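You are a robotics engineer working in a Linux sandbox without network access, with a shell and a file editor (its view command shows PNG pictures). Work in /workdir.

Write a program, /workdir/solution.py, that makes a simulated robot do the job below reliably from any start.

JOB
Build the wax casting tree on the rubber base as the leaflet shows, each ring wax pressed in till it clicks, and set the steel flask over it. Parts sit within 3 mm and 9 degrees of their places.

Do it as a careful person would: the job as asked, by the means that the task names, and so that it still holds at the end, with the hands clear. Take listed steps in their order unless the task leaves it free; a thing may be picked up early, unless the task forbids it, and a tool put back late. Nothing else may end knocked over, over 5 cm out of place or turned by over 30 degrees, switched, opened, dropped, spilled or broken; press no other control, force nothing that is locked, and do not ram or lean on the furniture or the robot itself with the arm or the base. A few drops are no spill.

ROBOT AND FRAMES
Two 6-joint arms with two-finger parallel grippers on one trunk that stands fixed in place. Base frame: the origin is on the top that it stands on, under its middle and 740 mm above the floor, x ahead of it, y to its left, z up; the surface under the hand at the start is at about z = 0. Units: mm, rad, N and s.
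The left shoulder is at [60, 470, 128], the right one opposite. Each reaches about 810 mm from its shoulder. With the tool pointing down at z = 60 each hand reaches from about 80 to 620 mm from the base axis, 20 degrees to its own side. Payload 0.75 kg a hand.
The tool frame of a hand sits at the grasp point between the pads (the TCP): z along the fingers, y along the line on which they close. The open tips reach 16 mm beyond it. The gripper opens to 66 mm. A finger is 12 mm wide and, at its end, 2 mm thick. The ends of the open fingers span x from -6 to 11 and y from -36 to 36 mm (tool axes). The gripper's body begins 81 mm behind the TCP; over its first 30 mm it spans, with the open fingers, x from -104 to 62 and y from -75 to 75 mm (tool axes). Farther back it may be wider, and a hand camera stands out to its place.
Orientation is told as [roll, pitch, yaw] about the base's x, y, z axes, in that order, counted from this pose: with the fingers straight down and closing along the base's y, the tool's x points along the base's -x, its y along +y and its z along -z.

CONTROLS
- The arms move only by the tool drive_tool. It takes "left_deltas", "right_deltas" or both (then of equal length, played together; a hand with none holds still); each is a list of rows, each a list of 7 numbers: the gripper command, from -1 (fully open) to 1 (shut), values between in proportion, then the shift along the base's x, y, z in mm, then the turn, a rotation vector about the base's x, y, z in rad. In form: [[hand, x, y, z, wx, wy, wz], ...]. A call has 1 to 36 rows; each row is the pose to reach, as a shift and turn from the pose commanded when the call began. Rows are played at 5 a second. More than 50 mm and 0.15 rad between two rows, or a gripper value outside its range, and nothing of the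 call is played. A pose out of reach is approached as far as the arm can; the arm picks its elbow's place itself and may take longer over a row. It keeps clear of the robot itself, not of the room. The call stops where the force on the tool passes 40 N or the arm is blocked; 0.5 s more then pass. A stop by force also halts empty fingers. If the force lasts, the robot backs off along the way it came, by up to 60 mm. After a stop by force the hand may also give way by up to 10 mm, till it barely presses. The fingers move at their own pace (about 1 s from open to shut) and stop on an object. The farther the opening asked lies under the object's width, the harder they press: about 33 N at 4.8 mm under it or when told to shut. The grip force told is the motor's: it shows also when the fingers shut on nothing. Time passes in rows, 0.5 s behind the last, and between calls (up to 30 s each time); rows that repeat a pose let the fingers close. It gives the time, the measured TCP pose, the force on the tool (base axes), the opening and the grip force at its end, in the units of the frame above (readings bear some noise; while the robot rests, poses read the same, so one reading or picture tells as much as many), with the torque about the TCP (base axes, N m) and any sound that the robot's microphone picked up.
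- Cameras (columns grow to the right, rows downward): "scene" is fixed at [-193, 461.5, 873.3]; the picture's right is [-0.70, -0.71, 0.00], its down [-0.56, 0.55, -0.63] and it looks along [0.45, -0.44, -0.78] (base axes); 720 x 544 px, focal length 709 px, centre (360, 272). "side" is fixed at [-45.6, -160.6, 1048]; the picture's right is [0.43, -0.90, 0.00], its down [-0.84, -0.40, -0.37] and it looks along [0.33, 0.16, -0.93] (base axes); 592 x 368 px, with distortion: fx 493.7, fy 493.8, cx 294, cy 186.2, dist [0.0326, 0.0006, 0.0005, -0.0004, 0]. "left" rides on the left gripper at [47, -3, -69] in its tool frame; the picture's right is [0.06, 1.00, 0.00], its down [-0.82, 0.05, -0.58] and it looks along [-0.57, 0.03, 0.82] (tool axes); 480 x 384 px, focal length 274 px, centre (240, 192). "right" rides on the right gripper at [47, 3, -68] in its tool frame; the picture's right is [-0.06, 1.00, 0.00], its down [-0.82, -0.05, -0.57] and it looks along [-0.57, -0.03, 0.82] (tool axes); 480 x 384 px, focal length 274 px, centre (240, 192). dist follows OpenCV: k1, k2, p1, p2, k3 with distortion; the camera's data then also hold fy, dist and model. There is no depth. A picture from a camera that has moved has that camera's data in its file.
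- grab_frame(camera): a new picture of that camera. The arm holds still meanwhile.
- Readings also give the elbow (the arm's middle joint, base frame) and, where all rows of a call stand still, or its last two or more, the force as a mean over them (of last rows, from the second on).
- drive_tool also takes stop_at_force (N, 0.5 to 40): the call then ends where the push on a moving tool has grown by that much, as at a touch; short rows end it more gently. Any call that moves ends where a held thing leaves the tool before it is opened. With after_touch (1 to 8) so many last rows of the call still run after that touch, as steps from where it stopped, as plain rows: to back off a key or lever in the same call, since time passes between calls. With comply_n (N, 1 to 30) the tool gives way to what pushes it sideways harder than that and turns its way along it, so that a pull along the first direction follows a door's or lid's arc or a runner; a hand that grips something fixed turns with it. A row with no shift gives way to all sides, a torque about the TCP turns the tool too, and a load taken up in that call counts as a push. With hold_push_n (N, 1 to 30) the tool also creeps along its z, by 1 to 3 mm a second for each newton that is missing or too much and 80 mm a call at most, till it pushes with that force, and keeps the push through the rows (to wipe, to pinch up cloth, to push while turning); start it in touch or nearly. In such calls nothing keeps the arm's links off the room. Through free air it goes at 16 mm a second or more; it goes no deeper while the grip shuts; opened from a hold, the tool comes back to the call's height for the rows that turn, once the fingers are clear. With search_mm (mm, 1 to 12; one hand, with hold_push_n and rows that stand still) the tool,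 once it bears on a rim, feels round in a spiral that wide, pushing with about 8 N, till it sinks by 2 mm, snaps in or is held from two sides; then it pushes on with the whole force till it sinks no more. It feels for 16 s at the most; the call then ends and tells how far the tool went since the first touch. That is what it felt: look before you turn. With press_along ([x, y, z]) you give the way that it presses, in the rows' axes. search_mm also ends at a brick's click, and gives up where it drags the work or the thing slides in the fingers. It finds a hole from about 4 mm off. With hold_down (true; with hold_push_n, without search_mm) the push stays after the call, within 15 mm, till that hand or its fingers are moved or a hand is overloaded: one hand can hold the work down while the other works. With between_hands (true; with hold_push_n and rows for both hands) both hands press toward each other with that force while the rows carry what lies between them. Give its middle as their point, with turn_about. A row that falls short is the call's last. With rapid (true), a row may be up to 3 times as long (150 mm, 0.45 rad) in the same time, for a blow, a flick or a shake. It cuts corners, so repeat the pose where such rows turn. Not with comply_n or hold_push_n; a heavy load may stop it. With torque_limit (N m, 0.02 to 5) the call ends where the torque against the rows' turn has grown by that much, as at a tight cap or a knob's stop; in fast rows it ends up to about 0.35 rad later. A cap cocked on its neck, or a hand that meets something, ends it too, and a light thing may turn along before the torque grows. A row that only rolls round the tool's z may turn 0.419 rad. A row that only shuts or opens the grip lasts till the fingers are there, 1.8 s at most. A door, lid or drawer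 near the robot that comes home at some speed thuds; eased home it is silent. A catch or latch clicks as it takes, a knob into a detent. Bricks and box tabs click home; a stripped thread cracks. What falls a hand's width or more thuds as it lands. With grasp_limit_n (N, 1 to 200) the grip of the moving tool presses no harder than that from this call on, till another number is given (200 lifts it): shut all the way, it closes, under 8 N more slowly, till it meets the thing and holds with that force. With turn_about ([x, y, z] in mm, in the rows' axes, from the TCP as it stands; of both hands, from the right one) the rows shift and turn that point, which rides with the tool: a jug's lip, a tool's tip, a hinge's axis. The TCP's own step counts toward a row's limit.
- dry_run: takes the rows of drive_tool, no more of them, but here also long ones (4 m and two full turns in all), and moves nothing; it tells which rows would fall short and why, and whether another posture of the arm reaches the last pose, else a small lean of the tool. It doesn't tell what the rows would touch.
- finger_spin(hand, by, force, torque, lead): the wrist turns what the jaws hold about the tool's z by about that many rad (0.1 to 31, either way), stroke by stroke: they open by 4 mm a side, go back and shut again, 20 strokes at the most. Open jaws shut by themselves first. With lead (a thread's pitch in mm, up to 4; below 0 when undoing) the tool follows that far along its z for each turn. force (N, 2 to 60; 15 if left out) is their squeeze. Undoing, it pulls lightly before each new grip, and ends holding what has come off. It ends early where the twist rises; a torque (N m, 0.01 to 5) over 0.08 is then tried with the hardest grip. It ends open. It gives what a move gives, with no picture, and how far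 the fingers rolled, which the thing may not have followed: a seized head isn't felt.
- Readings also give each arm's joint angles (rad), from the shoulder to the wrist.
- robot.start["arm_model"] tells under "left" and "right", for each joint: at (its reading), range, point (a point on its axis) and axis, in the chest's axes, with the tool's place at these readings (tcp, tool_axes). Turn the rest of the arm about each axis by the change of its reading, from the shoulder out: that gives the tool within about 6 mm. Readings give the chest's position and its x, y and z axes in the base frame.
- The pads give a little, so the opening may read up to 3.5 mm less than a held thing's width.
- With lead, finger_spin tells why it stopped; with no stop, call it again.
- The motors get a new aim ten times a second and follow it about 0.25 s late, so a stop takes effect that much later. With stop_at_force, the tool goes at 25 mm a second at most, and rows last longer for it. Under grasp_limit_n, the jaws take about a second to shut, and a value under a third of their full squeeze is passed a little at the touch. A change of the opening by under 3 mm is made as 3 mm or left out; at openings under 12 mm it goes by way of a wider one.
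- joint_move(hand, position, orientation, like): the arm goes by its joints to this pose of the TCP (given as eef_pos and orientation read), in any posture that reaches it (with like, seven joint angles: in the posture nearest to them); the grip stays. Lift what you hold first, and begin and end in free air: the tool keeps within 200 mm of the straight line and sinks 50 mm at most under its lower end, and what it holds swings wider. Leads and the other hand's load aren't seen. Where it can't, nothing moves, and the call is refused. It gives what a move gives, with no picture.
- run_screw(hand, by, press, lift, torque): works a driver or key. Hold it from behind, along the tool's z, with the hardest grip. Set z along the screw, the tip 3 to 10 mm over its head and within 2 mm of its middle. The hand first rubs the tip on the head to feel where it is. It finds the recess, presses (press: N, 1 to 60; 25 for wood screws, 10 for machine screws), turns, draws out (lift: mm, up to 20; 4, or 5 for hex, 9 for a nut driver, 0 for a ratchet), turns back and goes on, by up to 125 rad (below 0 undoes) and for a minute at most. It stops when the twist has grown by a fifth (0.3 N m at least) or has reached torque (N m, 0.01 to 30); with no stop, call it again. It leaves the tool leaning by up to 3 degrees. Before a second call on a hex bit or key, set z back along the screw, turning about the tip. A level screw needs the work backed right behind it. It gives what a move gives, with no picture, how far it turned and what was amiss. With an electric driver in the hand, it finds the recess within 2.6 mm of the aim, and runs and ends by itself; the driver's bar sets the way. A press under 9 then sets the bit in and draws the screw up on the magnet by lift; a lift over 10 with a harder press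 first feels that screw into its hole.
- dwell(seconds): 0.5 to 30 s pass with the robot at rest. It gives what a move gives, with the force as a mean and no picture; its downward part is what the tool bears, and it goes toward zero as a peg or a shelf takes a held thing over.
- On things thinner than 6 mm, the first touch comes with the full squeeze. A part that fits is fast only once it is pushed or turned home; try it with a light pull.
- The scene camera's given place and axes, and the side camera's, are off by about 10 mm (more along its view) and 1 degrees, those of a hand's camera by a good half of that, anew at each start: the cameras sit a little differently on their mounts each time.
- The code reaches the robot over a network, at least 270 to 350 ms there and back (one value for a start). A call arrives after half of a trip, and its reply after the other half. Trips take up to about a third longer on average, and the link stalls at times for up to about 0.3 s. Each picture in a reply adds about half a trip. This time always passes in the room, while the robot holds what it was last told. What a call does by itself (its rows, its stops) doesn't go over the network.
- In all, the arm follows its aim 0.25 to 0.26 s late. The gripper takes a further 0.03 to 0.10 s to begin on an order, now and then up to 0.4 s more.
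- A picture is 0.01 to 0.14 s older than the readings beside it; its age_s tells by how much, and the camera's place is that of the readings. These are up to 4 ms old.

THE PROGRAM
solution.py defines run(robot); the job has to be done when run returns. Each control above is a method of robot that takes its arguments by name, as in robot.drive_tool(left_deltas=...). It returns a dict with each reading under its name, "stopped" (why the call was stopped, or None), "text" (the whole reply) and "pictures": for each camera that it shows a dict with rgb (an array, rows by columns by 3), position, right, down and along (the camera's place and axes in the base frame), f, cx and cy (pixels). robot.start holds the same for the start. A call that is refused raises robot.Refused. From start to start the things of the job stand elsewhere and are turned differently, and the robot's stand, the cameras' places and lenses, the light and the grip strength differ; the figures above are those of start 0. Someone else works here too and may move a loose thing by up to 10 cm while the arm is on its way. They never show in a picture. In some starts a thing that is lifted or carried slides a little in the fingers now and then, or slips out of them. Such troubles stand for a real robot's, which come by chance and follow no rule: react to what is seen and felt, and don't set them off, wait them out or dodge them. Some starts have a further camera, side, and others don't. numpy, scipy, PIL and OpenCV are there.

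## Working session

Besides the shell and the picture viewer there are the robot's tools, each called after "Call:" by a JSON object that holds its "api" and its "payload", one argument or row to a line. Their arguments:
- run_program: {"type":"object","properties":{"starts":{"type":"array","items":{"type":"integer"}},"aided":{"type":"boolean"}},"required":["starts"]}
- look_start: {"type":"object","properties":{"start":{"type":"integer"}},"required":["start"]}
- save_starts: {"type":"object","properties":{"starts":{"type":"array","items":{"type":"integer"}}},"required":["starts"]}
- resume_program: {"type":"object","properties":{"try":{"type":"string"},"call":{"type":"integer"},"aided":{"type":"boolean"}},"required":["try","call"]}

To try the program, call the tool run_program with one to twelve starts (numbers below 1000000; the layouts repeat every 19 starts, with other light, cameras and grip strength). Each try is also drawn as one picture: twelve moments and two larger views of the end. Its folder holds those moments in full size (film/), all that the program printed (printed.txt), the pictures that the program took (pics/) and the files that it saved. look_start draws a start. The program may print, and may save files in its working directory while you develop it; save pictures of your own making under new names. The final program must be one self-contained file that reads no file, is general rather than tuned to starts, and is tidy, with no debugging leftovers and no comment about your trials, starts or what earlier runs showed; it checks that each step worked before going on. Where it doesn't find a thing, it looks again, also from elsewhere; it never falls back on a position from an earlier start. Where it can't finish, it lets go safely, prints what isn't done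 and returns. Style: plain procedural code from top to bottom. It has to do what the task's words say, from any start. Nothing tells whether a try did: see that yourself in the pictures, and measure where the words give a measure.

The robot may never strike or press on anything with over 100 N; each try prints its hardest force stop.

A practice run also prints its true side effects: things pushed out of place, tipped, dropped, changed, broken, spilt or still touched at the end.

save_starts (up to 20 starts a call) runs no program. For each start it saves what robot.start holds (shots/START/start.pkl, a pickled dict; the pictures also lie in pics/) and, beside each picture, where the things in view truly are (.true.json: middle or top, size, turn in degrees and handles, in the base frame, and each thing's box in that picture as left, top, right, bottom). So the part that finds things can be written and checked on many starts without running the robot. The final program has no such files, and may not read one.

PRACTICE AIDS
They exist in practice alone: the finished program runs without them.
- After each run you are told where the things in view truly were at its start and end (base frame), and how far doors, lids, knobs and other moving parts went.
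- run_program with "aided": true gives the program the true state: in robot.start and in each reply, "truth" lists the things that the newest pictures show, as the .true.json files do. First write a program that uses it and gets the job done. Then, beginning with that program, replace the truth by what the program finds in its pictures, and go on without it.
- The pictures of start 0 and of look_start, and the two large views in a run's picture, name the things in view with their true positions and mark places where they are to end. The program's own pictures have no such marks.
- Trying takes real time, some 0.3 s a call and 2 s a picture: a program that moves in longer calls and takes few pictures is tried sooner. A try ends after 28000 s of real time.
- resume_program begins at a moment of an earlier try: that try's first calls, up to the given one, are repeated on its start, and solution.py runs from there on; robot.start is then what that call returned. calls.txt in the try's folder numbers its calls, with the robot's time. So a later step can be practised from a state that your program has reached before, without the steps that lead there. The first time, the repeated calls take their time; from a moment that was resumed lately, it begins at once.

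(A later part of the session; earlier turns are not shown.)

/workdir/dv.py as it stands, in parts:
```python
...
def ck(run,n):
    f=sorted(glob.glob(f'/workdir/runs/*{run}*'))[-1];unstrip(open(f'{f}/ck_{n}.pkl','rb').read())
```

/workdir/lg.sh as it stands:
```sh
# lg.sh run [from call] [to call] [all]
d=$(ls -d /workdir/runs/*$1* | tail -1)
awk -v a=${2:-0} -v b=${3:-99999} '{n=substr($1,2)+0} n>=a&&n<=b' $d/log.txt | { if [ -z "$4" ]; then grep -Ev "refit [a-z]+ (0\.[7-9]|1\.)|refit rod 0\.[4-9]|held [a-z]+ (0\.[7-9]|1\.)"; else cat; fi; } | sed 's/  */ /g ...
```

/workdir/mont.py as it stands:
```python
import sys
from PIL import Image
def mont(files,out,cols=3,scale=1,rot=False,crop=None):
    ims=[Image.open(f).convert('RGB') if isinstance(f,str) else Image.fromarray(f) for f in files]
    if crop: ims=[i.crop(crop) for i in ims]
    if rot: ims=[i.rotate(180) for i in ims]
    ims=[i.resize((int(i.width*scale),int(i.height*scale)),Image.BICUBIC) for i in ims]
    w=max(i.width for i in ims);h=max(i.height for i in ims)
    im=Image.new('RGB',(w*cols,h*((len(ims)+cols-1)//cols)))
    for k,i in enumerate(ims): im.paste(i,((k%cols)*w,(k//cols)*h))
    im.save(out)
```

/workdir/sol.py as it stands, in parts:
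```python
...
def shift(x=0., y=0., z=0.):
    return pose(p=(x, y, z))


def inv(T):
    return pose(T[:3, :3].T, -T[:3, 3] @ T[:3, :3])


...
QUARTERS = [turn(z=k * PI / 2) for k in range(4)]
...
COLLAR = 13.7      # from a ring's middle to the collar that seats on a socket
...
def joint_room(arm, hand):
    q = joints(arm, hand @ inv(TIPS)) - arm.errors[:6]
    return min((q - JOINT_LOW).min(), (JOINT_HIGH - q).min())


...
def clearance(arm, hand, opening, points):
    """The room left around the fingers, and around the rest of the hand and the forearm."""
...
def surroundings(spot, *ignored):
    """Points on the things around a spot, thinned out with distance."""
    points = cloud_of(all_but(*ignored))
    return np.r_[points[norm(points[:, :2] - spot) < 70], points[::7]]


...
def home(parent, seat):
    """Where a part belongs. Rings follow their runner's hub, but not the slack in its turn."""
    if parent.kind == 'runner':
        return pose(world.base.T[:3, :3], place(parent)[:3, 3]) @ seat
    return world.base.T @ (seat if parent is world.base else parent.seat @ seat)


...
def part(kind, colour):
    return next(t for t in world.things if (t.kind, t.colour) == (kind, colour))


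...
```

```bash
cd /workdir && cat src/p6.py src/p7.py
```

```text
# ---------------------------------------------------------------- planning

TILTS = (0, .25, -.25, .5, -.5)
ROUND = np.arange(12) * PI / 6
RINGS = ('blue', 'green', 'purple')
# The turns after which each kind of thing is the same as before.
SYMMETRIES = dict(rod=QUARTERS, runner=QUARTERS, flask=[turn(z=a) for a in ROUND],
                  spacer=[turn(z=a) @ flip for a in ROUND for flip in (shift(), shift(z=34) @ turn(x=PI))],
                  **{kind: QUARTERS[::2] for kind in RINGS})
SOCKETS = [(0, BRANCH), (BRANCH, 0), (-BRANCH, 0), (0, -BRANCH)]  # from the back to the front


def fan(point, yaws, tilts, width, depth=0., cost=0.):
    """Grasps about a point of a thing: the hand's pose in the thing's frame, the width, and a price."""
    return [Record(T=point @ turn(z=yaw) @ turn(y=tilt) @ DOWN @ shift(z=depth), width=width, cost=cost)
            for yaw in yaws for tilt in tilts]


def grasps(kind):
    """Deep grasps come cheaper. What lies flat is taken at half a right angle, so that the opposite lean stands it up."""
    square, across, steep = ROUND[::3], ROUND[3::6], (1.25, PI / 2, 1.9)
    if kind == 'rod':
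        return (fan(shift(z=33), square, TILTS, 8.) + fan(shift(z=33), square, [.785], 8., -1)
                + fan(shift(z=38), square, steep, 8., 1.5))
    if kind == 'runner':
        found = [g for tilt in TILTS for g in fan(shift(z=2.2 + 5 * abs(tilt)), square + PI / 4, [tilt], 23.4)]
        for socket in [quarter @ shift(BRANCH, 0, 6) for quarter in QUARTERS]:
            found += fan(socket, ROUND[[0, 1, 5, 6, 7, 11]], TILTS + (.8, -.8), 10.2, 2.5, 14)
            found += fan(socket @ turn(x=PI), (0, PI), (.95, -.95), 10.2, 1, 14)
            found += fan(socket @ turn(x=PI), (0, PI), (0, .5, -.5, 1.5, -1.5, 2, -2), 10.2, 2.5, 40)
        return found
    if kind == 'spacer':
        return [g for end in SYMMETRIES[kind][:2] for z in (20, 26)
                for g in fan(end @ shift(z=z), ROUND, TILTS + (.785,), 17.8, 3, (z - 20) / 3)
                ] + fan(shift(z=17), ROUND, [PI / 2], 17.8, 6)
    if kind == 'flask':
        return [g for bearing in ROUND for g in fan(turn(z=bearing) @ shift(0, 44.2, 102), (0, PI), TILTS, 1.5)]
    found = fan(shift(z=-3.7), across, TILTS, 21.3, 4.5) + fan(shift(z=-3.7), across, TILTS + (.65, .785), 21.3, 0, 2)
    found += fan(shift(z=-3), across, [.95], 21.3, .6, 2)
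    for roll in (0, .4, -.4):
        price = 2 + 5 * abs(roll)
        found += fan(turn(y=roll) @ shift(z=3), across, [2.15], 21.3, .6, price)
        found += fan(turn(y=roll + PI) @ shift(z=-3.7), across, [.785], 21.3, 0, price)
        for side in (roll, roll + PI):
            found += fan(turn(y=side), across, steep, 21.3, 1.4, price)
            found += fan(turn(y=side) @ shift(x=9.2), across, [PI / 2], 2.8, 1.8, price + 12)
    height, width = dict(blue=(-3, 7.4), green=(2, 9.8), purple=(5, 14))[kind]
    return found + fan(shift(z=height), (0, PI), TILTS, width)


def pose_cost(arm, hand, opening, points, rise, slack=0.):
    """How awkward a pose of the hand is; infinite where it is out of reach or would touch something."""
    lean = np.arccos(np.clip(-hand[2, 2], -1, 1))
    if lean > 1 + .15 * slack or hand[2, 3] + slack < abs(hand[2, :2]) @ [4.9, opening / 2]:
        return np.inf
    room = min(joint_room(arm, hand), joint_room(arm, shift(z=rise) @ hand)) + .04 * slack
    if room < .03:
        return np.inf
    by_fingers, by_body = np.add(clearance(arm, hand, opening, points), [2.3 * slack, 6 * slack])
    if by_fingers < .8 or by_body < 10:
        return np.inf
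    return .4 / room + 16 / (by_fingers + 1) + 40 / by_body + 5 * lean - hand[2, 0] + 8 * abs(hand[2, 1])


def surroundings(spot, *ignored):
    """Points on the things around a spot, thinned out with distance."""
    points = cloud_of(all_but(*ignored))
    return np.r_[points[norm(points[:, :2] - spot) < 70], points[::7]]


def options(thing, poses, margin, rise, slack=0.):
    """The ways in which an arm can hold a thing at one of the poses, the least awkward first."""
    points, found = surroundings(poses[0][:2, 3], thing), []
    for grasp in grasps(thing.kind):
        for arm in world.arms:
            cost, k = min((pose_cost(arm, T @ grasp.T, grasp.width + margin, points, rise, slack), k)
                          for k, T in enumerate(poses))
            if cost < np.inf:
                found.append(Record(cost=cost + grasp.cost, arm=arm, grasp=grasp, thing=thing, goal=poses[k],
                                    opening=grasp.width + margin, exit=UP, rest=None))
    return sorted(found, key=lambda way: way.cost)


def ways_to_take(thing, slack):
    """The options for picking a thing up, each with a direction in which it and the hand come clear."""
    points, body, found = surroundings(thing.T[:2, 3], thing), cloud_of([thing]), []
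    exits = [(0, UP)]
    if not thing.rest:
        near = cKDTree(points)
        exits = sorted(((sum(near.query(body + s * way)[0].min() < 2.5 for s in range(8, 60, 4)) - way[2], way)
                        for way in np.r_[[UP], .6 * circle(12) + .8 * UP, .8 * circle(12) + .6 * UP]), key=first)
    for way in options(thing, [thing.T], 12 - 4 * slack, 35, slack):
        for price, way.exit in exits[:12]:
            if all(pose_cost(way.arm, shift(*s * way.exit) @ thing.T @ way.grasp.T, way.opening, points, 0, slack)
                   < np.inf for s in (8, 20, 35)):
                way.cost += 4 * price
                found.append(way)
                break
    return found


def free_spots(thing, *ends):
    """Spots of the table with room for a thing, those nearest to the given poses first."""
    spots = grid(20, 480, -400, 400, 20)
    room = cKDTree(cloud_of(all_but(thing))[:, :2]).query(spots)[0] - min(thing.shape.radius, 46)
    detour = sum(norm(spots - T[:2, 3]) ** 2 for T in ends) ** .5 + 4 * np.maximum(45 - room, 0)
    return spots[room > 16][np.argsort(detour[room > 16])]


def good_rests(kind):
    """The ways to leave a thing on the table, as (name, pose) with each of its like sides up."""
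    found = {}
    for rest, (lie, _) in RESTS[kind].items():
        if rest == ('lying' if kind in RINGS + ('rod',) else 'upright'):
            found.update({tuple((lie @ S)[2].round(2)): (rest, lie @ S) for S in SYMMETRIES[kind]})
    return list(found.values())


def best_way(ways, T, points):
    """Of these ways to hold a thing, the one that suits the pose T best, with the cost of both."""
    return min(((w.cost + pose_cost(w.arm, T @ w.grasp.T, w.grasp.width + 12, points, 35), w) for w in ways), key=first)


def plan_relay(takes, mounts):
    """Where to set a thing down so that it can be taken again, by either arm, in a way that mounts it."""
    thing, plans = takes[0].thing, []
    reach = 560 + 44 * (thing.kind == 'flask')
    for rest, lie in good_rests(thing.kind):
        now, later = ([w for w in ways if (lie @ w.grasp.T)[2, 2] < -.54][:30] for ways in (takes, mounts))
        spots = [spot for spot in free_spots(thing, thing.T, world.base.T)
                 if all(any(norm(spot - w.arm.shoulder[:2]) < reach for w in ways) for ways in (now, later))]
        for spot in spots[:12] + spots[12:200:8]:
            points = surroundings(spot, thing)
            for T in [on_table(*spot, yaw) @ lie for yaw in ROUND]:
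                price = best_way(later, T, points)[0]
                if price < min((plan.cost for plan in plans), default=np.inf):
                    cost, way = best_way(now, T, points)
                    plans.append(Record(**{**vars(way), 'cost': cost + price, 'goal': T, 'rest': rest}))
    return plans


def plan_move(things, seat, rise):
    """The best next move for one of these things: to the seat, to a resting pose, or else just into the open."""
    for slack in (0, .5, 1):
        plans, choices = [], []
        for thing in things:
            takes = ways_to_take(thing, slack)
            mounts = options(thing, [seat @ S for S in SYMMETRIES[thing.kind]], 0, rise, slack)
            mounts = [way for way in mounts if way.grasp.cost < 10]
            for take in takes:
                plans += [Record(**{**vars(take), 'cost': take.cost + way.cost, 'goal': seat}) for way in mounts
                          if way.arm is take.arm and np.array_equal(way.grasp.T, take.grasp.T)]
                if thing.rest in (None, 'inverted'):
                    plans.append(Record(**{**vars(take), 'cost': take.cost + 40, 'goal': None}))
            if takes and mounts:
                choices.append((takes, mounts))
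        for takes, mounts in choices:
            if min((plan.cost for plan in plans), default=np.inf) > takes[0].cost + mounts[0].cost + 16:
                plans += plan_relay(takes, mounts)
        if min((plan.cost for plan in plans), default=np.inf) < np.inf:
            return min(plans, key=lambda plan: plan.cost)
    raise Trouble(f'neither arm can bring the {title(things[0])} to its place')


def choose_front():
    """Turns the base's frame by quarters till a leaning hand comes at the tree most easily from its -y side."""
    def cost(arm, T):
        return min(pose_cost(arm, T @ shift(z=90) @ turn(z=-PI / 2) @ turn(y=.85) @ DOWN, 22, points, 20), 99)

    def effort(T):
        greens = min(sum(cost(arm, T @ shift(*socket)) for socket in SOCKETS)
                     + .005 * sum(norm(t.T[:3, 3] - arm.shoulder) for t in loose('green', 'green'))
                     for arm in world.arms)
        return greens + min(cost(arm, T @ Q) for arm in world.arms for Q in QUARTERS[1::2])

    base, points = world.base, surroundings(world.base.T[:2, 3], *tree())
    base.T = min((base.T @ Q for Q in QUARTERS), key=effort)
    for thing in load(base):
        thing.T = thing.seat


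# ---------------------------------------------------------------- watching

def free_sight(pic):
    """The part of a picture that the fingers and their load leave free."""
    hiding = fingers(pic) + [(t.shape, pic.hand @ inv(pic.arm.T) @ place(t), t.colour) for t in load(pic.arm)]
    return cv2.erode((render(pic, hiding) == 0).astype(np.uint8), np.ones((5, 5)), borderValue=0)


def find_opening(pic, frames, edge, spread):
    """Near these frames, the pose at which an edge is darkest inside and brightest outside, with that contrast."""
    spots = [shift(*spot) for spot in grid(-spread, spread, -spread, spread, .25)]
    poses = (np.array(frames)[:, None] @ spots).reshape(-1, 4, 4)
    sides = [project(pic, edge * (1 + d / norm(edge).min()) @ poses[:, :3, :3].swapaxes(1, 2) + poses[:, None, :3, 3])
             for d in (-.55, .55)]
    shown = np.minimum(*[sample(free_sight(pic), pixels, cv2.INTER_NEAREST) for pixels in sides])
    inner, outer = (sample(pic.rgb[..., 0].astype(np.float32), pixels) for pixels in sides)
    merit = (np.tanh(3 * (outer - inner) / (outer + inner + 10)) * shown).mean(1)
    best = poses[merit.argmax()]
    near = (merit > .9 * merit.max()) & (abs(poses - best).max((1, 2)) < 1) & (poses[:, :3, 0] @ best[:3, 0] > .9)
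    if not near.any():
        return best, 0.
    offset = np.average([diff(T, best) for T in poses[near]], 0, merit[near] - .9 * merit.max())
    return nudge(best, offset), merit.max()


def find_hole(pic):
    """Turns the base's frame till its square hole lies on the dark square in the picture."""
    base, side = world.base, np.c_[np.full(9, 4.3), np.linspace(-3.6, 3.6, 9), np.zeros(9)]
    frames = [base.T @ shift(z=22) @ turn(z=yaw) for yaw in np.radians(np.arange(-55, 56))]
    hole, contrast = find_opening(pic, frames, np.concatenate([apply(Q, side) for Q in QUARTERS]), 1.5)
    log('hole', f'{contrast:.2f}', diff(hole, frames[55]) * DEG, np.degrees(yaw_of(hole)) % 90)
    base.T = base.T @ turn(z=(yaw_of(inv(base.T) @ hole) + PI / 4) % (PI / 2) - PI / 4)


def find_socket(pic, frame, spread):
    return find_opening(pic, [frame], 2.1 * circle(24), spread)


def refit_rod(pic, rod):
    """The mounted rod leans in its hole; the dark socket in its top shows which way."""
    plumb = place(rod.owner) @ rod.seat
    top, contrast = find_socket(pic, plumb @ shift(z=76), 4.5)
    x, y, _ = apply(inv(plumb), top[:3, 3]) / 76
    log('refit rod', f'{contrast:.2f}', np.r_[x, y] * 76)
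    if contrast > .5:
        rod.T = rod.seat @ turn(-y, x)
    return contrast > .5


def refit(pic, thing, slide=0):
    """Updates a resting or mounted thing from a picture; tells whether it shows there."""
    if thing.kind == 'rod' and thing.owner:
        return refit_rod(pic, thing)
    swivel = 1e-4 if thing.kind in ('base', 'flask', 'spacer') and thing.rest != 'lying' else .1
    if thing.rest and slide:
        anchor, prior = settled(thing), trust([6, 6, 1.5, .01, .01, swivel])
    elif thing.rest:
        anchor, prior = pose(settled(thing)[:3, :3], thing.T[:3, 3]), trust([2, 2, .8, .01, .01, swivel])
    elif thing.owner is None:
        anchor, prior = thing.T, trust([2, 2, 1, .05, .05, .05])
    else:
        play = .7 if thing.kind == 'spacer' else 2
        anchor = place(thing.owner) @ thing.seat @ turn(z=yaw_of(thing.T))
        prior = trust([play, play, play / 2, .05, .05, swivel])
    reaches = (20, 14, 10, 6, 4, 2) if slide and thing.kind == 'flask' else (8, 6, 4, 2)
    result = fit(pic, [thing], prior, slide, reaches, anchor)
    log('refit', thing.kind, f'{result.score:.2f} {result.length:.0f}', diff(result.T, place(thing)) * DEG, diff(result.T, anchor)[2:] * DEG[2:])
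    if result.score < .55 or result.length < 30:
        return False
    put(thing, result.T, thing.owner)
    return True


def refit_held(pic, thing):
    """Updates where a thing sits between the fingers, even if it has slid; tells whether it shows there."""
    prior = trust([1.5, .4, 1., .04, .06, .04], pic.hand, place(thing))
    result = fit(pic, [thing], prior, 0, (8, 5, 3, 2), pic.hand @ thing.gripped)
    moved = diff(result.T, pic.hand @ thing.gripped)
    strained = moved @ prior @ moved > 9
    if result.score < .72 or strained:
        slid = max((fit(pic, [thing], prior / 25, slide, (18, 14, 10, 8, 5, 3, 2)) for slide in (0, 40)),
                   key=lambda r: r.score * (r.length > 30))
        log('slid?', f'{result.score:.2f} {slid.score:.2f} {moved @ prior @ moved:.1f}')
        if slid.score > result.score + (-.03 if strained else .12):
            result, thing.gripped = slid, inv(pic.hand) @ slid.T
            log('SLID')
    log('held', thing.kind, f'{result.score:.2f} {result.length:.0f}', diff(inv(pic.hand) @ result.T, thing.gripped) * DEG)
    if result.score < .45 or result.length < 30:
        return False
    put(thing, result.T, pic.arm)
    return True


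def lineage(thing):
    return lineage(thing.owner) + [thing] if hasattr(thing, 'kind') else []


def watch(arm, thing=None, slide=0):
    """Looks at what the hand holds, and at a thing with all that it is mounted on."""
    pic = look(arm)
    for held in load(arm):
        if not refit_held(pic, held):
            raise Trouble(f'the {title(held)} does not show in the fingers')
    unseen = [t for t in lineage(thing) if not refit(pic, t, slide if t.owner is None else slide // 3)]
    if unseen and unseen[-1] is thing:
        world.astray += unseen
        raise Trouble(f'the {title(thing)} does not show where it was')
    return pic


def find_tree_turn(pic):
    """After the base was moved: the turn at which the parts on it fit the picture best."""
    base, found = world.base, []
    for T in [base.T @ turn(z=yaw) for yaw in np.arange(-PI / 2, PI / 2, .1)]:
        base.T = T
        result = fit(pic, load(base), trust([2, 2, 1, .02, .02, .05]))
        found.append((result.score, T @ turn(z=diff(result.T, place(load(base)[0]))[5])))
    base.T = max(found, key=lambda f: f[0])[1]




# ---------------------------------------------------------------- searching

def come_to_rest(thing):
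    """Names the way in which a loose thing rests; one that is propped on something gets no name."""
    thing.rest = None
    for rest, (lie, _) in RESTS[thing.kind].items():
        for S in SYMMETRIES[thing.kind]:
            guess = new_thing(thing.kind, thing.colour, thing.T @ S, rest)
            if (norm(guess.T[2, :3] - lie[2, :3]) < .14 and abs(guess.T[2, 3] - lie[2, 3]) < 3.5
                    and (rest != 'racked' or holder_of(guess)) and apart(guess.T, world.base.T) > 52):
                thing.T, thing.rest = settled(guess), rest
                return


def look_from(arm, view):
    park(other(arm))
    travel(arm, view)
    if not load(arm) and arm.opening < 60:
        set_opening(arm, 66)
    return look(arm)


def views_around(point, count):
    """Poses from which one hand sees a point from near by, and from sides as different as can be."""
    arm, views = min(world.arms, key=lambda a: norm(a.shoulder - point) + .1 * norm(a.T[:3, 3] - point)), []
    points = surroundings(point[:2], *load(arm))
    for grasp in fan(shift(*point), ROUND, (0, .35, -.7), 0):
        for distance in (60, 90, 120, 150):
            hand = grasp.T @ shift(z=-distance)
            if hand[2, 3] > 75 and joint_room(arm, hand) > .05 and min(clearance(arm, hand, 66, points)) > 22:
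                views.append((hand, apply(hand, arm.camera[:3, 3]) - point))
                break
    chosen = sorted(views, key=lambda view: norm(diff(view[0], arm.T)[3:]))[:1]
    while 0 < len(chosen) < count:
        chosen.append(min(views, key=lambda v: max(v[1] @ c[1] / norm(c[1]) for c in chosen) / norm(v[1])))
    return [(arm, hand) for hand, _ in chosen]


def stray_pixels(pic, thing):
    """Where a picture shows a thing's colour and no other known thing accounts for it."""
    known = [t for t in all_but(thing) if not any(t is u for u in world.astray)]
    labels = render(pic, [(t.shape, place(t), t.colour) for t in known])
    alike = np.isin(labels, [k + 1 for k, t in enumerate(known) if t.colour == thing.colour or t.kind == 'leaflet'])
    stray = (pic.masks[thing.colour] > .5) & (cv2.dilate(alike.astype(np.uint8), np.ones((7, 7))) == 0)
    return cv2.morphologyEx(stray.astype(np.uint8), cv2.MORPH_OPEN, np.ones((2, 2)))


def fit_views(pics, thing):
    """Fits a thing's whole pose to several pictures; tells how well it explains them."""
    prior = trust([6, 6, 6, .25, .25, .25])
    for reaches in ((7, 5), (4, 3), (2,)):
        fits = [fit(pic, [thing], prior, 0, reaches) for pic in pics]
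        pull = sum((f.info + prior / 9) @ diff(f.T, thing.T) for f in fits)
        thing.T = nudge(thing.T, np.linalg.solve(sum(f.info + prior / 9 for f in fits), pull))
    drawn = np.array([render(pic, [(thing.shape, thing.T, thing.colour)] + neighbours(pic, [thing])) == 1
                      for pic in pics])
    right = (drawn & [pic.masks[thing.colour] > .5 for pic in pics]).sum()
    overlap = right / ((drawn | [pic.stray for pic in pics]).sum() + 1)
    return (overlap + sum(f.score * f.length for f in fits) / (sum(f.length for f in fits) + 20)) / 2


def make_out(pics, thing, point):
    """The pose, however it is turned, in which a thing near the point explains the pictures; or None."""
    shape = thing.shape
    for margin in (45, 12):
        rays = []
        for pic in pics:
            middle, distance = project(pic, point), norm(point - pic.T[:3, 3])
            near = norm(np.indices(pic.luma.shape).T.swapaxes(0, 1) - middle[::-1]) * distance / pic.f
            pic.stray = (stray_pixels(pic, thing) > 0) & (near < shape.radius + margin)
            if pic.stray.sum() > 40:
                way = ray(pic, np.argwhere(pic.stray).mean(0)[::-1])
                rays.append((pic, (np.eye(3) - np.outer(way, way) / (way @ way)) * pic.stray.sum() * distance ** 2))
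        if len(rays) < 2:
            return None
        point = np.linalg.lstsq(sum(A for _, A in rays), sum(A @ pic.T[:3, 3] for pic, A in rays), rcond=None)[0]
    random = np.random.default_rng(0)
    area = norm(np.cross(shape.quads[:, 2] - shape.quads[:, 0], shape.quads[:, 3] - shape.quads[:, 1]))
    body = random.choice(shape.centres, 110, p=area / area.sum())
    turns, misfit = Rotation.random(2500, random).as_matrix(), 0
    for pic, _ in rays:
        pixels = project(pic, (body - body.mean(0)) @ turns.swapaxes(1, 2) + point).astype(np.float32)
        seen = random.choice(np.argwhere(pic.stray)[:, ::-1], 40).astype(np.float32)
        gap = cv2.distanceTransform((pic.masks[thing.colour] < .5).astype(np.uint8), cv2.DIST_L2, 3)
        misfit += np.minimum(sample(gap, pixels), 5).mean(1) + np.mean([norm(pixels - s).min(1) for s in seen], 0)
    guesses = []
    for R in turns[np.argsort(misfit)[[*range(12), *range(12, 60, 4)]]]:
        thing.T = pose(R, point - R @ body.mean(0))
        guesses.append((fit_views(pics, thing), thing.T))
    thing.T = max(guesses, key=first)[1]
    merit = fit_views(pics, thing)
    log('make_out', thing.kind, point, f'{merit:.2f}', np.sort([g[0] for g in guesses])[::-3], thing.T[:3, 3], thing.T[2, :3])
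    return thing.T if merit > .55 else None


def inspect(thing, point):
    """Looks at a spot from all sides; if the thing lies there, notes how, and tells so."""
    pics, before = [look_from(*view) for view in views_around(point, 4)], thing.T
    if make_out(pics, thing, point) is None:
        thing.T = before
        return False
    if thing.kind == 'rod':  # only its socket tells its ends apart
        thing.T = max((thing.T, thing.T @ shift(z=76) @ turn(x=PI)), key=lambda T: max(
            [find_socket(pic, T @ shift(z=76), 1)[1] for pic in pics if apply(inv(T), pic.T[:3, 3])[2] > 100] or [.2]))
    come_to_rest(thing)
    return True


def recognise_again(pics, thing):
    """Takes over the pose of such a thing if the newest picture shows one that rests free; tells whether it does."""
    world.things = all_but(thing)
    if thing.kind == 'flask':
        found = [find_flask(pics[-4:], grid(-40, 600, -520, 520, 5))] if len(pics) > 2 else []
    else:
        near = cKDTree(cloud_of(all_but(*world.astray))[:, :2])
        found = [t for t in detect(pics[-1], thing.colour) if t.kind == 'base' or t.merit > .78 and t.kind != 'rod'
                 and t.rest != 'racked' and near.query(cloud_of([t])[:, :2])[0].min() > 6]
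    world.things.append(thing)
    found = [t for t in found if t and t.kind == thing.kind]
    if found:
        match = min(found, key=lambda t: apart(t.T, thing.T))
        keep_turn = turn(z=yaw_of(thing.T) - yaw_of(match.T)) if thing.kind == 'base' else shift()
        thing.T, thing.rest = settled(match) @ keep_turn, match.rest
    return bool(found)


def search(thing):
    """Finds a thing again that is not where it was thought to be: first near by, then all over the table."""
    last = apply(place(thing), thing.shape.middle)
    if thing.owner:
        for view in views_around(last, 4):
            pic = look_from(*view)
            if [refit(pic, t, 8) for t in lineage(thing)][-1]:
                return
        put(thing, place(thing), None)
        world.astray += [t for t in load(thing) if not t.clicked]
    arm = min(world.arms, key=lambda a: norm(a.T[:2, 3] - last[:2]))
    x, y, _ = last - arm.shoulder
    views = [(arm, view_pose(arm, aside - arm.side * np.arctan2(y, x), np.clip(np.hypot(x, y) + out, 220, 490),
                             180, swivel, .1, 0))
             for aside, out, swivel in ((0, 30, 0), (-.15, -30, 1), (.15, -30, -1), (0, -70, 0))]
    views += [(a, view_pose(a, *view) @ turn(z=swivel))
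              for swivel in (.3, -.3) for a in (arm, other(arm)) for view in VIEWS]
    pics, inspected = [], []
    for view in views:
        pics = pics[-3:] + [look_from(*view)]
        if recognise_again(pics, thing):
            if thing is world.base and load(thing):
                find_tree_turn(pics[-1])
            return log('FOUND', thing.kind, thing.rest, thing.T[:3, 3])
        if thing.kind not in ('base', 'flask'):
            stray = stray_pixels(pics[-1], thing)
            count, blobs, _, centres = cv2.connectedComponentsWithStats(cv2.dilate(stray, np.ones((7, 7))))
            for k in range(1, count):
                spot = ground(pics[-1], centres[k], 15)
                area = stray[blobs == k].sum() * (norm(spot - pics[-1].T[:3, 3]) / pics[-1].f) ** 2
                if (area > .2 * thing.shape.radius ** 2 and -100 < spot[0] < 620 and abs(spot[1]) < 560
                        and sum(norm(spot - s) < 40 for s in inspected) < 2):
                    inspected.append(spot)
                    if inspect(thing, spot):
                        return log('FOUND', thing.kind, thing.rest, thing.T[:3, 3])
    raise Trouble(f'the {title(thing)} is nowhere to be seen')
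```

```bash
cd /workdir && cat src/p8.py src/dev.py src/full.py; cat dv.py lay.py pl.py
```

```text
# ---------------------------------------------------------------- handling

SQUEEZE = dict(rod=200, runner=200, flask=200, spacer=7, blue=7, green=7, purple=7)  # thin wax cracks in a firm grip
# Sideways offsets at which a tight fit is tried, one after another.
PROBES = np.r_[0 * circle(2), .6 * circle(5)[[0, 2, 4, 1, 3]], 0 * circle(1), 1.1 * circle(7)][:, :2]


def lift(arm, height, step=6.):
    steer(arm, shift(z=height) @ arm.T, step, free=False)


def take_hold(way):
    """Lowers the fingers around a thing, correcting by sight on the way, and closes them."""
    def hand(distance):
        return shift(*distance * way.exit) @ place(thing) @ grasp.T

    arm, thing, grasp = way.arm, way.thing, way.grasp
    top = ((cloud_of([thing]) - hand(0)[:3, 3]) @ way.exit).max()
    park(other(arm))
    set_opening(arm, way.opening)
    travel(arm, hand(top + 32))
    for distance, slide, tolerance in ((top + 11, 25, 2), (4, 0, 1.2), (0, 0, .9)):
        watch(arm, thing, slide)
        settle_at(arm, hand(distance), tolerance)
    for _ in range(4):
        set_opening(arm, 0, grasp_limit_n=SQUEEZE[thing.kind])
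        if arm.opening < grasp.width + 1:
            break
        lift(arm, .7)
    log('gripped', thing.kind, arm.opening, arm.reply[arm.name + '_finger_force'], diff(inv(arm.T) @ hand(0), np.eye(4)) * DEG)
    if not -2.5 < arm.opening - grasp.width < 1.5:
        raise Trouble(f'the fingers did not close on the {title(thing)}')


def pick_up(way):
    arm, thing = way.arm, way.thing
    take_hold(way)
    offset = diff(inv(arm.T) @ thing.T @ way.grasp.T, np.eye(4)) * [1, 0, 1, 0, 1, 0]  # the fingers centre the rest
    thing.T = thing.gripped = nudge(np.eye(4), offset) @ inv(way.grasp.T)
    thing.owner, thing.rest, thing.width = arm, None, arm.opening
    steer(arm, shift(*32 * way.exit / way.exit[2]) @ arm.T, free=False)
    watch(arm)


def let_go(arm, thing, owner, gap=9.):
    """Opens the fingers a little and draws them straight up, clear of what they held."""
    set_opening(arm, arm.opening + gap)
    put(thing, place(thing), owner)
    lift(arm, cloud_of(tree() if owner else [thing])[:, 2].max() + 18 - arm.T[2, 3], 4)


def set_down(arm, thing, T):
    """Lowers a held thing to the table in about this pose, and lets go."""
    travel(arm, shift(z=30) @ T @ inv(thing.T))
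    refit_held(look(arm), thing)
    settle_at(arm, shift(z=4) @ T @ inv(thing.T), 1.5)
    steer(arm, shift(z=-1) @ T @ inv(thing.T), 3, free=False)
    let_go(arm, thing, None, 12)
    thing.T = T
    come_to_rest(thing)
    if not thing.rest:
        search(thing)


def get_rid_of(arm, thing):
    """Sets a held thing down on a free spot, as near to a good resting pose as the hand can turn it."""
    for spot in free_spots(thing, arm.T)[::3]:
        points, found = surroundings(spot, thing), []
        for grasp in fan(shift(), ROUND, np.linspace(-1.1, 1.1, 23), 0):
            T = grasp.T @ thing.T
            body = apply(T, thing.shape.cloud)
            T = shift(*spot - body.mean(0)[:2], -min(body[:, 2].min(), -4)) @ T
            tilt = min(norm(T[2, :3] - lie[2, :3]) for _, lie in good_rests(thing.kind))
            found.append((pose_cost(arm, T @ inv(thing.T), arm.opening + 12, points, 35, .8) + 50 * tilt, tilt, T))
        cost, _, T = min(found, key=first)
        if cost < 20 + 50 * min(tilt for _, tilt, _ in found):
            return set_down(arm, thing, T)
    raise Trouble(f'there is no room to set the {title(thing)} down')


def home(parent, seat):
    """Where a part belongs. Rings follow their runner's hub, but not the slack in its turn."""
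    if parent.kind == 'runner':
        return pose(world.base.T[:3, :3], place(parent)[:3, 3]) @ seat
    return world.base.T @ (seat if parent is world.base else parent.seat @ seat)


def mouth(kind, parent, seat):
    """The thing that a part goes into or over, and the part's pose when it just begins to."""
    if kind in ('runner', 'spacer'):
        rod = next(t for t in tree() if t.kind == 'rod')
        return rod, upright(place(rod) @ shift(z=76))
    entry = place(parent) @ seat @ shift(z=dict(rod=16, flask=11.5).get(kind, STEM_TIP - COLLAR))
    return parent, pose(upright(world.base.T @ seat)[:3, :3], entry[:3, 3])


def stops(kind):
    """The heights above the mouth at which the hand stops to look."""
    return (118, 102, 80, 40, 10) if kind == 'flask' else (26, 8)


def check_grip(arm, thing, goal, rise=0., turns=(np.eye(4),)):
    """Makes sure that a held thing can go to the goal, counting its pose from that like side which suits best."""
    points = surroundings(goal[:2, 3], thing)
    cost, S = min(((pose_cost(arm, goal @ inv(thing.T @ S), arm.opening, points, rise, .6), S) for S in turns), key=first)
    if cost == np.inf:
        raise Trouble(f'the {title(thing)} cannot be mounted the way that it is held')
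    thing.T, thing.gripped = thing.T @ S, thing.gripped @ S


def peek_at_rod(pic, rod, over):
    """Finds the rod's top from the nearest pose at which the held part does not hide it."""
    def in_sight(offset):
        eye = Record(**{**vars(pic), 'T': shift(*offset) @ over @ pic.arm.camera})
        return sample(clear, project(eye, rim)[None], cv2.INTER_NEAREST).mean() - .002 * norm(offset)

    clear, rim = free_sight(pic), apply(place(rod), 7 * circle(12) + 76 * UP)
    offset = max(grid(-24, 24, -24, 24, 3), key=in_sight)
    steer(pic.arm, shift(*offset) @ over)
    watch(pic.arm, rod)
    if norm(offset) > 4:
        steer(pic.arm, shift(z=-4) @ over)


def insert(arm, thing, parent, seat):
    """Lines a held part up over its place, feels it in with light touches, lets it down and lets go."""
    def entry():
        return mouth(thing.kind, parent, seat)[1]

    def hand(height, probe=(0, 0)):
        return shift(*probe, height) @ entry() @ inv(thing.T)

    guide, heights = mouth(thing.kind, parent, seat)[0], stops(thing.kind)
    rise, by_rod = entry()[2, 3] + heights[0] - home(parent, seat)[2, 3], guide.kind == 'rod'
    check_grip(arm, thing, home(parent, seat), rise, SYMMETRIES[thing.kind])
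    travel(arm, hand(heights[0] + 4))
    pic = watch(arm, world.base if by_rod else guide, 25)
    if thing.kind == 'rod':
        find_hole(pic)
        check_grip(arm, thing, home(parent, seat), rise, SYMMETRIES[thing.kind])
        travel(arm, hand(heights[0]))
        find_hole(watch(arm, guide, 25))
    for height in heights[1:-1]:
        settle_at(arm, hand(height), 1.5)
        watch(arm, guide)
    for probe in PROBES * (1 if thing.kind in ('rod', 'runner', 'spacer') else 1.6):
        check_grip(arm, thing, home(parent, seat))
        if by_rod:
            peek_at_rod(pic, guide, hand(heights[0]))
        steer(arm, hand(heights[-1], probe))
        if not by_rod:
            watch(arm, guide)
        check_grip(arm, thing, home(parent, seat))
        settle_at(arm, hand(3.5, probe), .8)
        steer(arm, hand(-7, probe), 2.5, free=False)
        pic = watch(arm, None if by_rod else guide)
        offset = diff(place(thing), entry())
        log('PECK', thing.kind, offset * DEG, arm.force)
        if offset[2] < -4 and norm(offset[:2]) < 4 and norm(offset[3:5]) < .12:
            break
        lift(arm, 10)
    else:
        raise Trouble(f'the {title(thing)} does not go in')
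    for _ in range(6):
        height = place(thing)[2, 3] - home(parent, seat)[2, 3]
        if height < (3 if thing.kind in RINGS else 1):
            break
        steer(arm, shift(z=max(height - 20, -2)) @ home(parent, seat) @ inv(thing.T), 3, free=False)
        log('SLIDE', thing.kind, diff(place(thing), home(parent, seat)) * DEG, arm.force)
    thing.seat = shift(*seat[:3, 3])
    let_go(arm, thing, parent)
    thing.T = seat
    watch(arm, thing, 12)


def straighten(ring):
    """Takes a mounted ring from above and sets it, with what it is fixed to, square with the base."""
    goal, points = home(ring.owner, ring.seat), surroundings(place(ring)[:2, 3], ring)
    cost, way, S = min(((way.cost + pose_cost(way.arm, goal @ S @ way.grasp.T, way.opening, points, 35), way, S)
                        for way in options(ring, [place(ring)], 10, 35) for S in SYMMETRIES[ring.kind]
                        if (ring.T @ S)[0, 0] > -.5), key=first, default=(np.inf, None, None))
    if cost == np.inf:
        raise Trouble(f'neither arm can straighten the {title(ring)}')
    take_hold(way)
    ring.T = ring.T @ S
    for _ in range(3):
        watch(way.arm, ring)
        error = diff(home(ring.owner, ring.seat), place(ring)) * [1, 1, 0, 0, 0, 1]
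        log('STRAIGHTEN', error * DEG)
        if norm(error * [1, 1, 0, 0, 0, 30]) < 1:
            break
        grip = inv(place(ring)) @ way.arm.T
        steer(way.arm, nudge(place(ring), error) @ grip, 2, free=False)
        ring.T = ring.seat @ turn(z=yaw_of(inv(place(ring.owner)) @ way.arm.T @ inv(grip)))
    let_go(way.arm, ring, ring.owner)


def askew(ring):
    error = diff(place(ring), home(ring.owner, ring.seat))
    log('ASKEW?', ring.kind, error * DEG, np.degrees(yaw_of(ring.T)))
    return norm(error[:2]) > 1.8 or not ring.clicked and abs(error[5]) > .07


def hover_over(rings):
    """Brings a fingertip over each of two opposite rings, or both over one; gives the arm and its pose on the tops."""
    x, y = rings[0].seat[:2, 3]
    opening, yaws = (2 * BRANCH - 1.5, np.arctan2(y, x) + ROUND[3::6]) if len(rings) > 1 else (3, ROUND[::3])
    top = shift(*np.mean([apply(place(r), r.shape.cloud.max(0) * UP) for r in rings], 0)) @ turn(z=yaw_of(world.base.T))
    points = surroundings(top[:2, 3], *rings)
    cost, arm, G = min(((pose_cost(arm, top @ G, opening, points, 45) + .003 * apart(arm.T, top), arm, G)
                        for arm in world.arms for yaw in yaws for tilt in TILTS
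                        for G in [turn(z=yaw) @ turn(y=tilt) @ DOWN @ shift(x=4.9 * np.sign(tilt))]),
                       key=lambda way: way[0])
    if cost == np.inf:
        raise Trouble('neither arm can press the rings in')
    park(other(arm))
    travel(arm, shift(z=max(100 - top[2, 3], 25)) @ top @ G)
    set_opening(arm, opening)
    return arm, G


def ring_tops(arm, rings, slide=0):
    """Looks at the rings; gives the pose midway between their tops."""
    pic = watch(arm, rings[0], slide)
    if not refit(pic, rings[-1]):
        watch(arm, rings[-1], slide)
    tops = [apply(place(ring), ring.shape.cloud.max(0) * UP) for ring in rings]
    return shift(*np.mean(tops, 0)) @ turn(z=yaw_of(place(rings[0].owner)))


def press(rings):
    """Presses rings in till they click. Opposite rings are pressed together, as one alone would tip the runner."""
    if all(ring.clicked for ring in rings):
        return
    for attempt in range(4):
        arm, G = hover_over(rings)
        top = ring_tops(arm, rings, 25)
        crooked = [ring for ring in rings if askew(ring)]
        if not crooked or attempt == 3:
            break
        straighten(crooked[0])
    steer(arm, shift(z=9) @ top @ G)
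    top = ring_tops(arm, rings)
    settle_at(arm, shift(z=3.5) @ top @ G, .8, 4)
    goal = world.clicks + sum(not ring.clicked for ring in rings)
    steer(arm, shift(z=-2) @ top @ G, 2.5, free=False)
    touch, q = arm.T, joints(arm, arm.aim)
    for step in range(20):
        force = arm.force[2]
        log('PRESS', diff(arm.T, top @ G) * DEG, arm.force, arm.reply.get('heard'))
        if world.clicks >= goal or force > 12 + 10 * len(rings):
            break
        drift = diff(touch, arm.T) * [1, 1, 0, 1, 1, 1]
        q = q + .4 * (joints_for(arm, nudge(arm.T, drift)) - joints_for(arm, arm.T))
        q = q - jacobian(arm, q, arm.T[:3, 3])[2] * 3 / STIFFNESS
        move(arm, [q] * 3)
    move(arm, [joints_for(arm, shift(z=1) @ arm.T) - arm.lag.mean(0)], 4)
    lift(arm, max(100 - top[2, 3], 25))
    if world.clicks < goal:
        raise Trouble(f'a {title(rings[0])} did not click')
    for ring in rings:
        ring.clicked = True
    ring_tops(arm, rings, 12)
    if askew(rings[0]):
        straighten(rings[0])


# ---------------------------------------------------------------- the job

def mount(kind, colour, parent, seat):
    """Fetches a part, by way of a spot on the table if need be, and puts it in its seat."""
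    if any(t.owner is parent and np.array_equal(t.seat[:, 3], seat[:, 3]) for t in world.things):
        return
    for _ in range(6):
        for arm in world.arms:
            for thing in load(arm)[:1]:
                if (thing.kind, thing.colour) == (kind, colour):
                    clicks = world.clicks
                    insert(arm, thing, parent, seat)
                    thing.clicked = world.clicks > clicks
                    return checkpoint('mounted')
                get_rid_of(arm, thing)
        rise = mouth(kind, parent, seat)[1][2, 3] + stops(kind)[0] - home(parent, seat)[2, 3]
        plan = plan_move(loose(kind, colour), home(parent, seat), rise)
        log('PLAN', kind, plan.arm.name, f'{plan.cost:.0f}', plan.rest, plan.goal is not None and plan.goal[:3, 3], plan.grasp.width, plan.grasp.T[:3, 2], plan.exit)
        pick_up(plan)
        checkpoint('picked')
        if plan.rest:
            set_down(plan.arm, plan.thing, plan.goal)
        elif plan.goal is None:
            get_rid_of(plan.arm, plan.thing)
    raise Trouble(f'no good grip was found on the {colour} part')


def part(kind, colour):
    return next(t for t in world.things if (t.kind, t.colour) == (kind, colour))


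def build_tree():
    """Does those of the leaflet's steps that are not yet done, in their order."""
    base, rod = world.base, part('rod', 'red')
    mount('rod', 'red', base, shift(z=6))
    if len(tree()) < 3:
        choose_front()
    for colour, ring_colour, height in (('orange', 'blue', 22), ('yellow', 'green', 68)):
        if colour == 'yellow':
            mount('spacer', 'red', rod, shift(z=28))
        mount('runner', colour, base, shift(z=height))
        runner = part('runner', colour)
        for socket in SOCKETS:
            mount(ring_colour, ring_colour, runner, shift(*socket, 12 + COLLAR))
        for axis in (0, 1):
            press([ring for ring in load(runner) if ring.seat[axis, 3]])
    mount('purple', 'purple', rod, shift(z=76 + COLLAR) @ QUARTERS[1])  # crosswise, the fingers have room
    press([part('purple', 'purple')])
    mount('flask', 'steel', base, shift(z=5))


def recover():
    """After a setback, frees the hands and finds again whatever has gone astray."""
    for arm in world.arms:
        for thing in load(arm)[:1]:
            if arm.opening < thing.width - 3 or 'left the tool' in str(arm.reply['stopped']):
                put(thing, place(thing), None)
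                world.astray.append(thing)
        if not load(arm) and arm.grip > .99:
            set_opening(arm, arm.opening + 12)
        if arm.T[2, 3] < 130:
            lift(arm, 30)
    for arm in world.arms:
        if load(arm) and not world.astray:
            get_rid_of(arm, load(arm)[0])
    while world.astray:
        search(world.astray[0])
        del world.astray[0]


def run(robot):
    world.robot = robot
    survey()
    world.base = part('base', 'black')
    checkpoint('survey')
    setbacks = []
    while len(setbacks) < 30 and setbacks.count(len(tree()) + world.clicks) < 6:
        try:
            if setbacks:
                recover()
            build_tree()
            break
        except Trouble as trouble:
            print(f'Setback: {trouble}.')
            log('SETBACK', trouble)
            checkpoint('setback')
            setbacks.append(len(tree()) + world.clicks)
    for arm in world.arms:
        park(arm)
import pickle as _pk, time as _tm, os as _os, sys as _sys, glob as _gl
np.set_printoptions(precision=2,suppress=True,linewidth=220)
_sys.path.insert(0,'/workdir');DEG=np.r_[1,1,1,57.3,57.3,57.3]
class _Dev:
    def __init__(s,robot,n=0):
        s.r=robot;s.n=n;s.Refused=robot.Refused;s.start=robot.start;s.truth={};s.t0=_tm.time();s.time=0
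        s.f=open('log.txt','w',buffering=1);s.c=open('replies.txt','w',buffering=1);s.note(robot.start)
    def note(s,rep):
        for t in rep.get('truth') or []: s.truth.setdefault(t['name'],[])
        if rep.get('truth'): s.last_truth=rep['truth']
    def __getattr__(s,name):
        fn=getattr(s.r,name)
        def call(**kw):
            s.n+=1;rep=fn(**kw);s.note(rep);s.time=rep.get('time',s.time)
            if name!='grab_frame':
                h=kw.get('hand') or ('left' if 'left_deltas' in kw else 'right')
                skip=('left_','right_','left joints','right joints','chest','time','pictures','text','truth','stops so')
                extra={k:v for k,v in rep.items() if not k.startswith(skip) and v}
                opt={k:(len(v) if 'deltas' in k else v) for k,v in kw.items() if k not in('position','orientation','like','hand')}
                s.c.write(f"#{s.n} t{rep.get('time')} {name[:5]} {opt} {rep.get(h+'_eef_pos')} F{rep.get(h+'_ft_force')} o{rep.get(h+'_opening')} g{rep.get(h+'_finger_force')} {extra or ''}\n")
            return rep
        return call
def log(*a):
    if world.robot is not None and isinstance(world.robot,_Dev): print(f'#{world.robot.n}',*a,file=world.robot.f)
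    else: print(*a)
def _strip():
    for t in world.things: t.shape=None
    s=_pk.dumps({k:v for k,v in vars(world).items() if k!='robot'})
    for t in world.things: t.shape=SHAPES[t.kind]
    return s
def _unstrip(s):
    vars(world).update(_pk.loads(s))
    if not isinstance(world.astray,list): world.astray=[]
    for t in world.things: t.shape=SHAPES[t.kind];vars(t).setdefault('seat',None);vars(t).setdefault('clicked',False)
    for a in world.arms: vars(a).setdefault('lag',USUAL_LAG.copy());a.owner=None
def checkpoint(tag=''):
    open(f'ck_{world.robot.n}.pkl','wb').write(_strip());log('CHECKPOINT',tag,f'real {_tm.time()-world.robot.t0:.0f}s sim {world.robot.time:.0f}s')
def resume(robot,folder,n):
    _unstrip(open(f'/workdir/runs/{folder}/ck_{n}.pkl','rb').read());sp=part('spacer','red')
    if sp.owner is not None and sp.owner is world.base: sp.owner=part('rod','red');sp.T=sp.seat=shift(z=28)
    world.robot=_Dev(robot,n)
_look=look
def look(arm):
    pic=_look(arm);pic.n=world.robot.n
    _os.makedirs('v',exist_ok=True)
    _pk.dump((arm.name,{k:v for k,v in vars(pic).items() if k not in('arm','luma','chroma','masks','rgb')},cv2.imencode('.png',pic.rgb)[1],_strip(),getattr(world.robot,'__dict__',{}).get('last_truth')),open(f'v/{pic.n}.pkl','wb'))
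    return pic
def load_pic(folder,n):
    name,d,png,w,truth=_pk.load(open(f'/workdir/runs/{folder}/v/{n}.pkl','rb'));_unstrip(w)
    return develop(Record(arm=[a for a in world.arms if a.name==name][0],rgb=cv2.imdecode(png,1),truth=truth,**d))
def find(kind,colour=None): return [t for t in world.things if t.kind==kind and colour in(None,t.colour) and t.owner is None]
def tru(word):
    return [(t['centre'],t.get('yaw'),t.get('tilt')) for t in world.robot.last_truth if word in t['name']]
_run=run
def run(robot):
    _run(_Dev(robot))
exec(open('/workdir/sol.py').read()+open('/workdir/src/dev.py').read())
from mont import mont
import glob,sys,time
def picnums(folder): return sorted(int(f.split('/')[-1][:-4]) for f in glob.glob(f'/workdir/runs/{folder}/v/*.pkl'))
def overlay(pic,things=None,scale=1,crop=None):
    im=cv2.resize(pic.rgb,None,fx=scale,fy=scale,interpolation=cv2.INTER_CUBIC)
    items=[(t.shape,place(t),t.colour) for t in (things if things is not None else world.things)]+fingers(pic)
    lab=render(pic,items)
    for k in range(len(items)):
        P,n,l=outline(pic,items,k,lab)
        if len(P):
            for u in ((project(pic,P)+.5)*scale-.5).round().astype(int): im[u[1]:u[1]+1+(scale>2),u[0]:u[0]+1+(scale>2)]=(255,0,255) if items[k][2] not in('purple','red','orange') else (0,255,255)
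    if crop is not None:
        c,r=crop;u=project(pic,np.array(c,float)) if len(c)==3 else np.array(c)
        x,y=(np.clip(u,r,[480-r,384-r])*scale).astype(int);r=int(r*scale);im=im[y-r:y+r,x-r:x+r].copy()
    cv2.putText(im,str(getattr(pic,'n','')),(3,14),0,.5,(255,255,0),1)
    return im
import pickle; unstrip=_unstrip
def misses(pic,thing,reach=2):
    items=[(thing.shape,place(thing),thing.colour)]+neighbours(pic,[thing])
    P,n,l=outline(pic,items,0,render(pic,items))
    if not len(P): return np.zeros((0,3)),np.zeros(0),np.zeros(0)
    u=project(pic,P);e,ok=find_edges(pic,thing.colour,u,n,reach)
    return apply(inv(place(thing)),P)[ok],((e-u)*n).sum(1)[ok],(apply(inv(pic.T),P)[:,2]/pic.f)[ok]
def ck(run,n):
    f=sorted(glob.glob(f'/workdir/runs/*{run}*'))[-1];unstrip(open(f'{f}/ck_{n}.pkl','rb').read())
from dv import *
def layout(k):
    world.arms,th=pickle.load(open(f'shots/{k}/world.pkl','rb'))
    world.things=[new_thing(*t) for t in th];world.base=find('base')[0]
    for a in world.arms: a.owner=None;a.lag=USUAL_LAG.copy();a.T=view_pose(a,*PARKED)
COL=dict(black=(0,0,0),red=(220,0,0),orange=(255,130,0),yellow=(200,200,0),blue=(0,60,255),green=(0,160,0),purple=(160,0,200),wood=(200,160,110),steel=(120,120,120))
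def draw(k,s=.27):
    im=np.full((int(720*s),int(1120*s),3),255,np.uint8);uv=lambda p:(int((560-p[1])*s),int((640-p[0])*s))
    for a in world.arms: cv2.circle(im,uv(a.shoulder),int(560*s),(210,210,210))
    for t in sorted(world.things,key=lambda t:t.colour!='wood'):
        for p in apply(place(t),t.shape.cloud): cv2.circle(im,uv(p),0,COL.get(t.colour,(190,190,220)))
    cv2.putText(im,str(k),(3,16),0,.6,(0,0,0),2);return im
if __name__=='__main__':
    ims=[]
    for k in range(19):
        layout(k);ims.append(draw(k));print(k,world.base.T[:2,3].round(),[int(norm(world.base.T[:2,3]-a.shoulder[:2])) for a in world.arms],end='; ')
    mont(ims,'pics/m.png',5)
from lay import *
import json
def sim(k):
    layout(k);base=world.base;t0=time.time()
    tr=[t for t in json.load(open(f'shots/{k}/pics/000_scene.true.json'))['things'] if 'base' in t['name']]
    if tr: base.T=on_table(*base.T[:2,3],np.radians(tr[0]['yaw']))
    choose_front();out=[]
    steps=[('rod','red',shift(z=6)),('runner','orange',shift(z=22))]+[('blue','blue',shift(*Q,34+COLLAR)) for Q in SOCKETS]+[('spacer','red',shift(z=34)),('runner','yellow',shift(z=68))]+[('green','green',shift(*Q,80+COLLAR)) for Q in SOCKETS]+[('purple','purple',shift(z=82+COLLAR)@QUARTERS[1]),('flask','steel',shift(z=5))]
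    for kind,col,seat in steps:
        s=kind[:2].upper()+':'
        for i in range(4):
            try: p=plan_move(loose(kind,col),base.T@seat,dict(rod=42,runner=108-seat[2,3],spacer=74,flask=130).get(kind,33))
            except Trouble: s+='FAIL';t=loose(kind,col)[0];put(t,base.T@seat,base);break
            lean=np.arccos(-(p.goal@p.grasp.T)[2,2].clip(-1,1))
            s+=f'{p.arm.name[0]}{p.cost:.0f}'+('>' if p.rest else f'/{lean:.1f}'.replace('0.','.').replace('/.0',''))
            if p.rest: p.thing.T=p.goal;come_to_rest(p.thing)
            else: put(p.thing,base.T@seat,base);break
        out.append(s)
    print(k,f'{time.time()-t0:.0f}s',' '.join(out),flush=True)
for k in sys.argv[1:]: sim(int(k))
```

```bash
cd /workdir && ./lg.sh 031 0 9999 all; ls runs/031*; cat > /tmp/a.py <<'E'
from dv import *
ck('031',540)
p=part('purple','purple');arm=p.owner;rod=part('rod','red')
goal=home(rod,shift(z=76+COLLAR)@QUARTERS[1])
pts=surroundings(goal[:2,3],p)
for S in QUARTERS:
    h=goal@inv(p.T@S)
    print(arm.name,'lean',np.arccos(-h[2,2]),'room',joint_room(arm,h),clearance(arm,h,arm.opening,pts),arm.opening)
print(inv(p.T))
E
PYTHONPATH=. python3 /tmp/a.py
```

```text
#538 CHECKPOINT survey real 0s sim 0s
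#540 slid? 0.63 0.82 2.0
#540 SLID
#540 held purple 0.82 244 [0. 0. 0. 0. 0. 0.]
#540 refit base 1.00 139 [0.02 -0.51 0.69 0.02 -0. 0. ] [0.26 -0.01 -0.02 0. ]
#540 SETBACK the purple ring cannot be mounted the way that it is held
#540 CHECKPOINT setback real 13s sim 981s
calls.txt
ck_538.pkl
ck_540.pkl
film
film.png
log.txt
pics
printed.txt
replies.txt
solution.py
vTraceback (most recent call last):
  File "/tmp/a.py", line 1, in <module>
    from dv import *
  File "/workdir/dv.py", line 1, in <module>
    exec(open('/workdir/sol.py').read()+open('/workdir/src/dev.py').read())
    ~~~~^^^^^^^^^^^^^^^^^^^^^^^^^^^^^^^^^^^^^^^^^^^^^^^^^^^^^^^^^^^^^^^^^^^
  File "<string>", line 11, in <module>
ModuleNotFoundError: No module named 'cv2'
```

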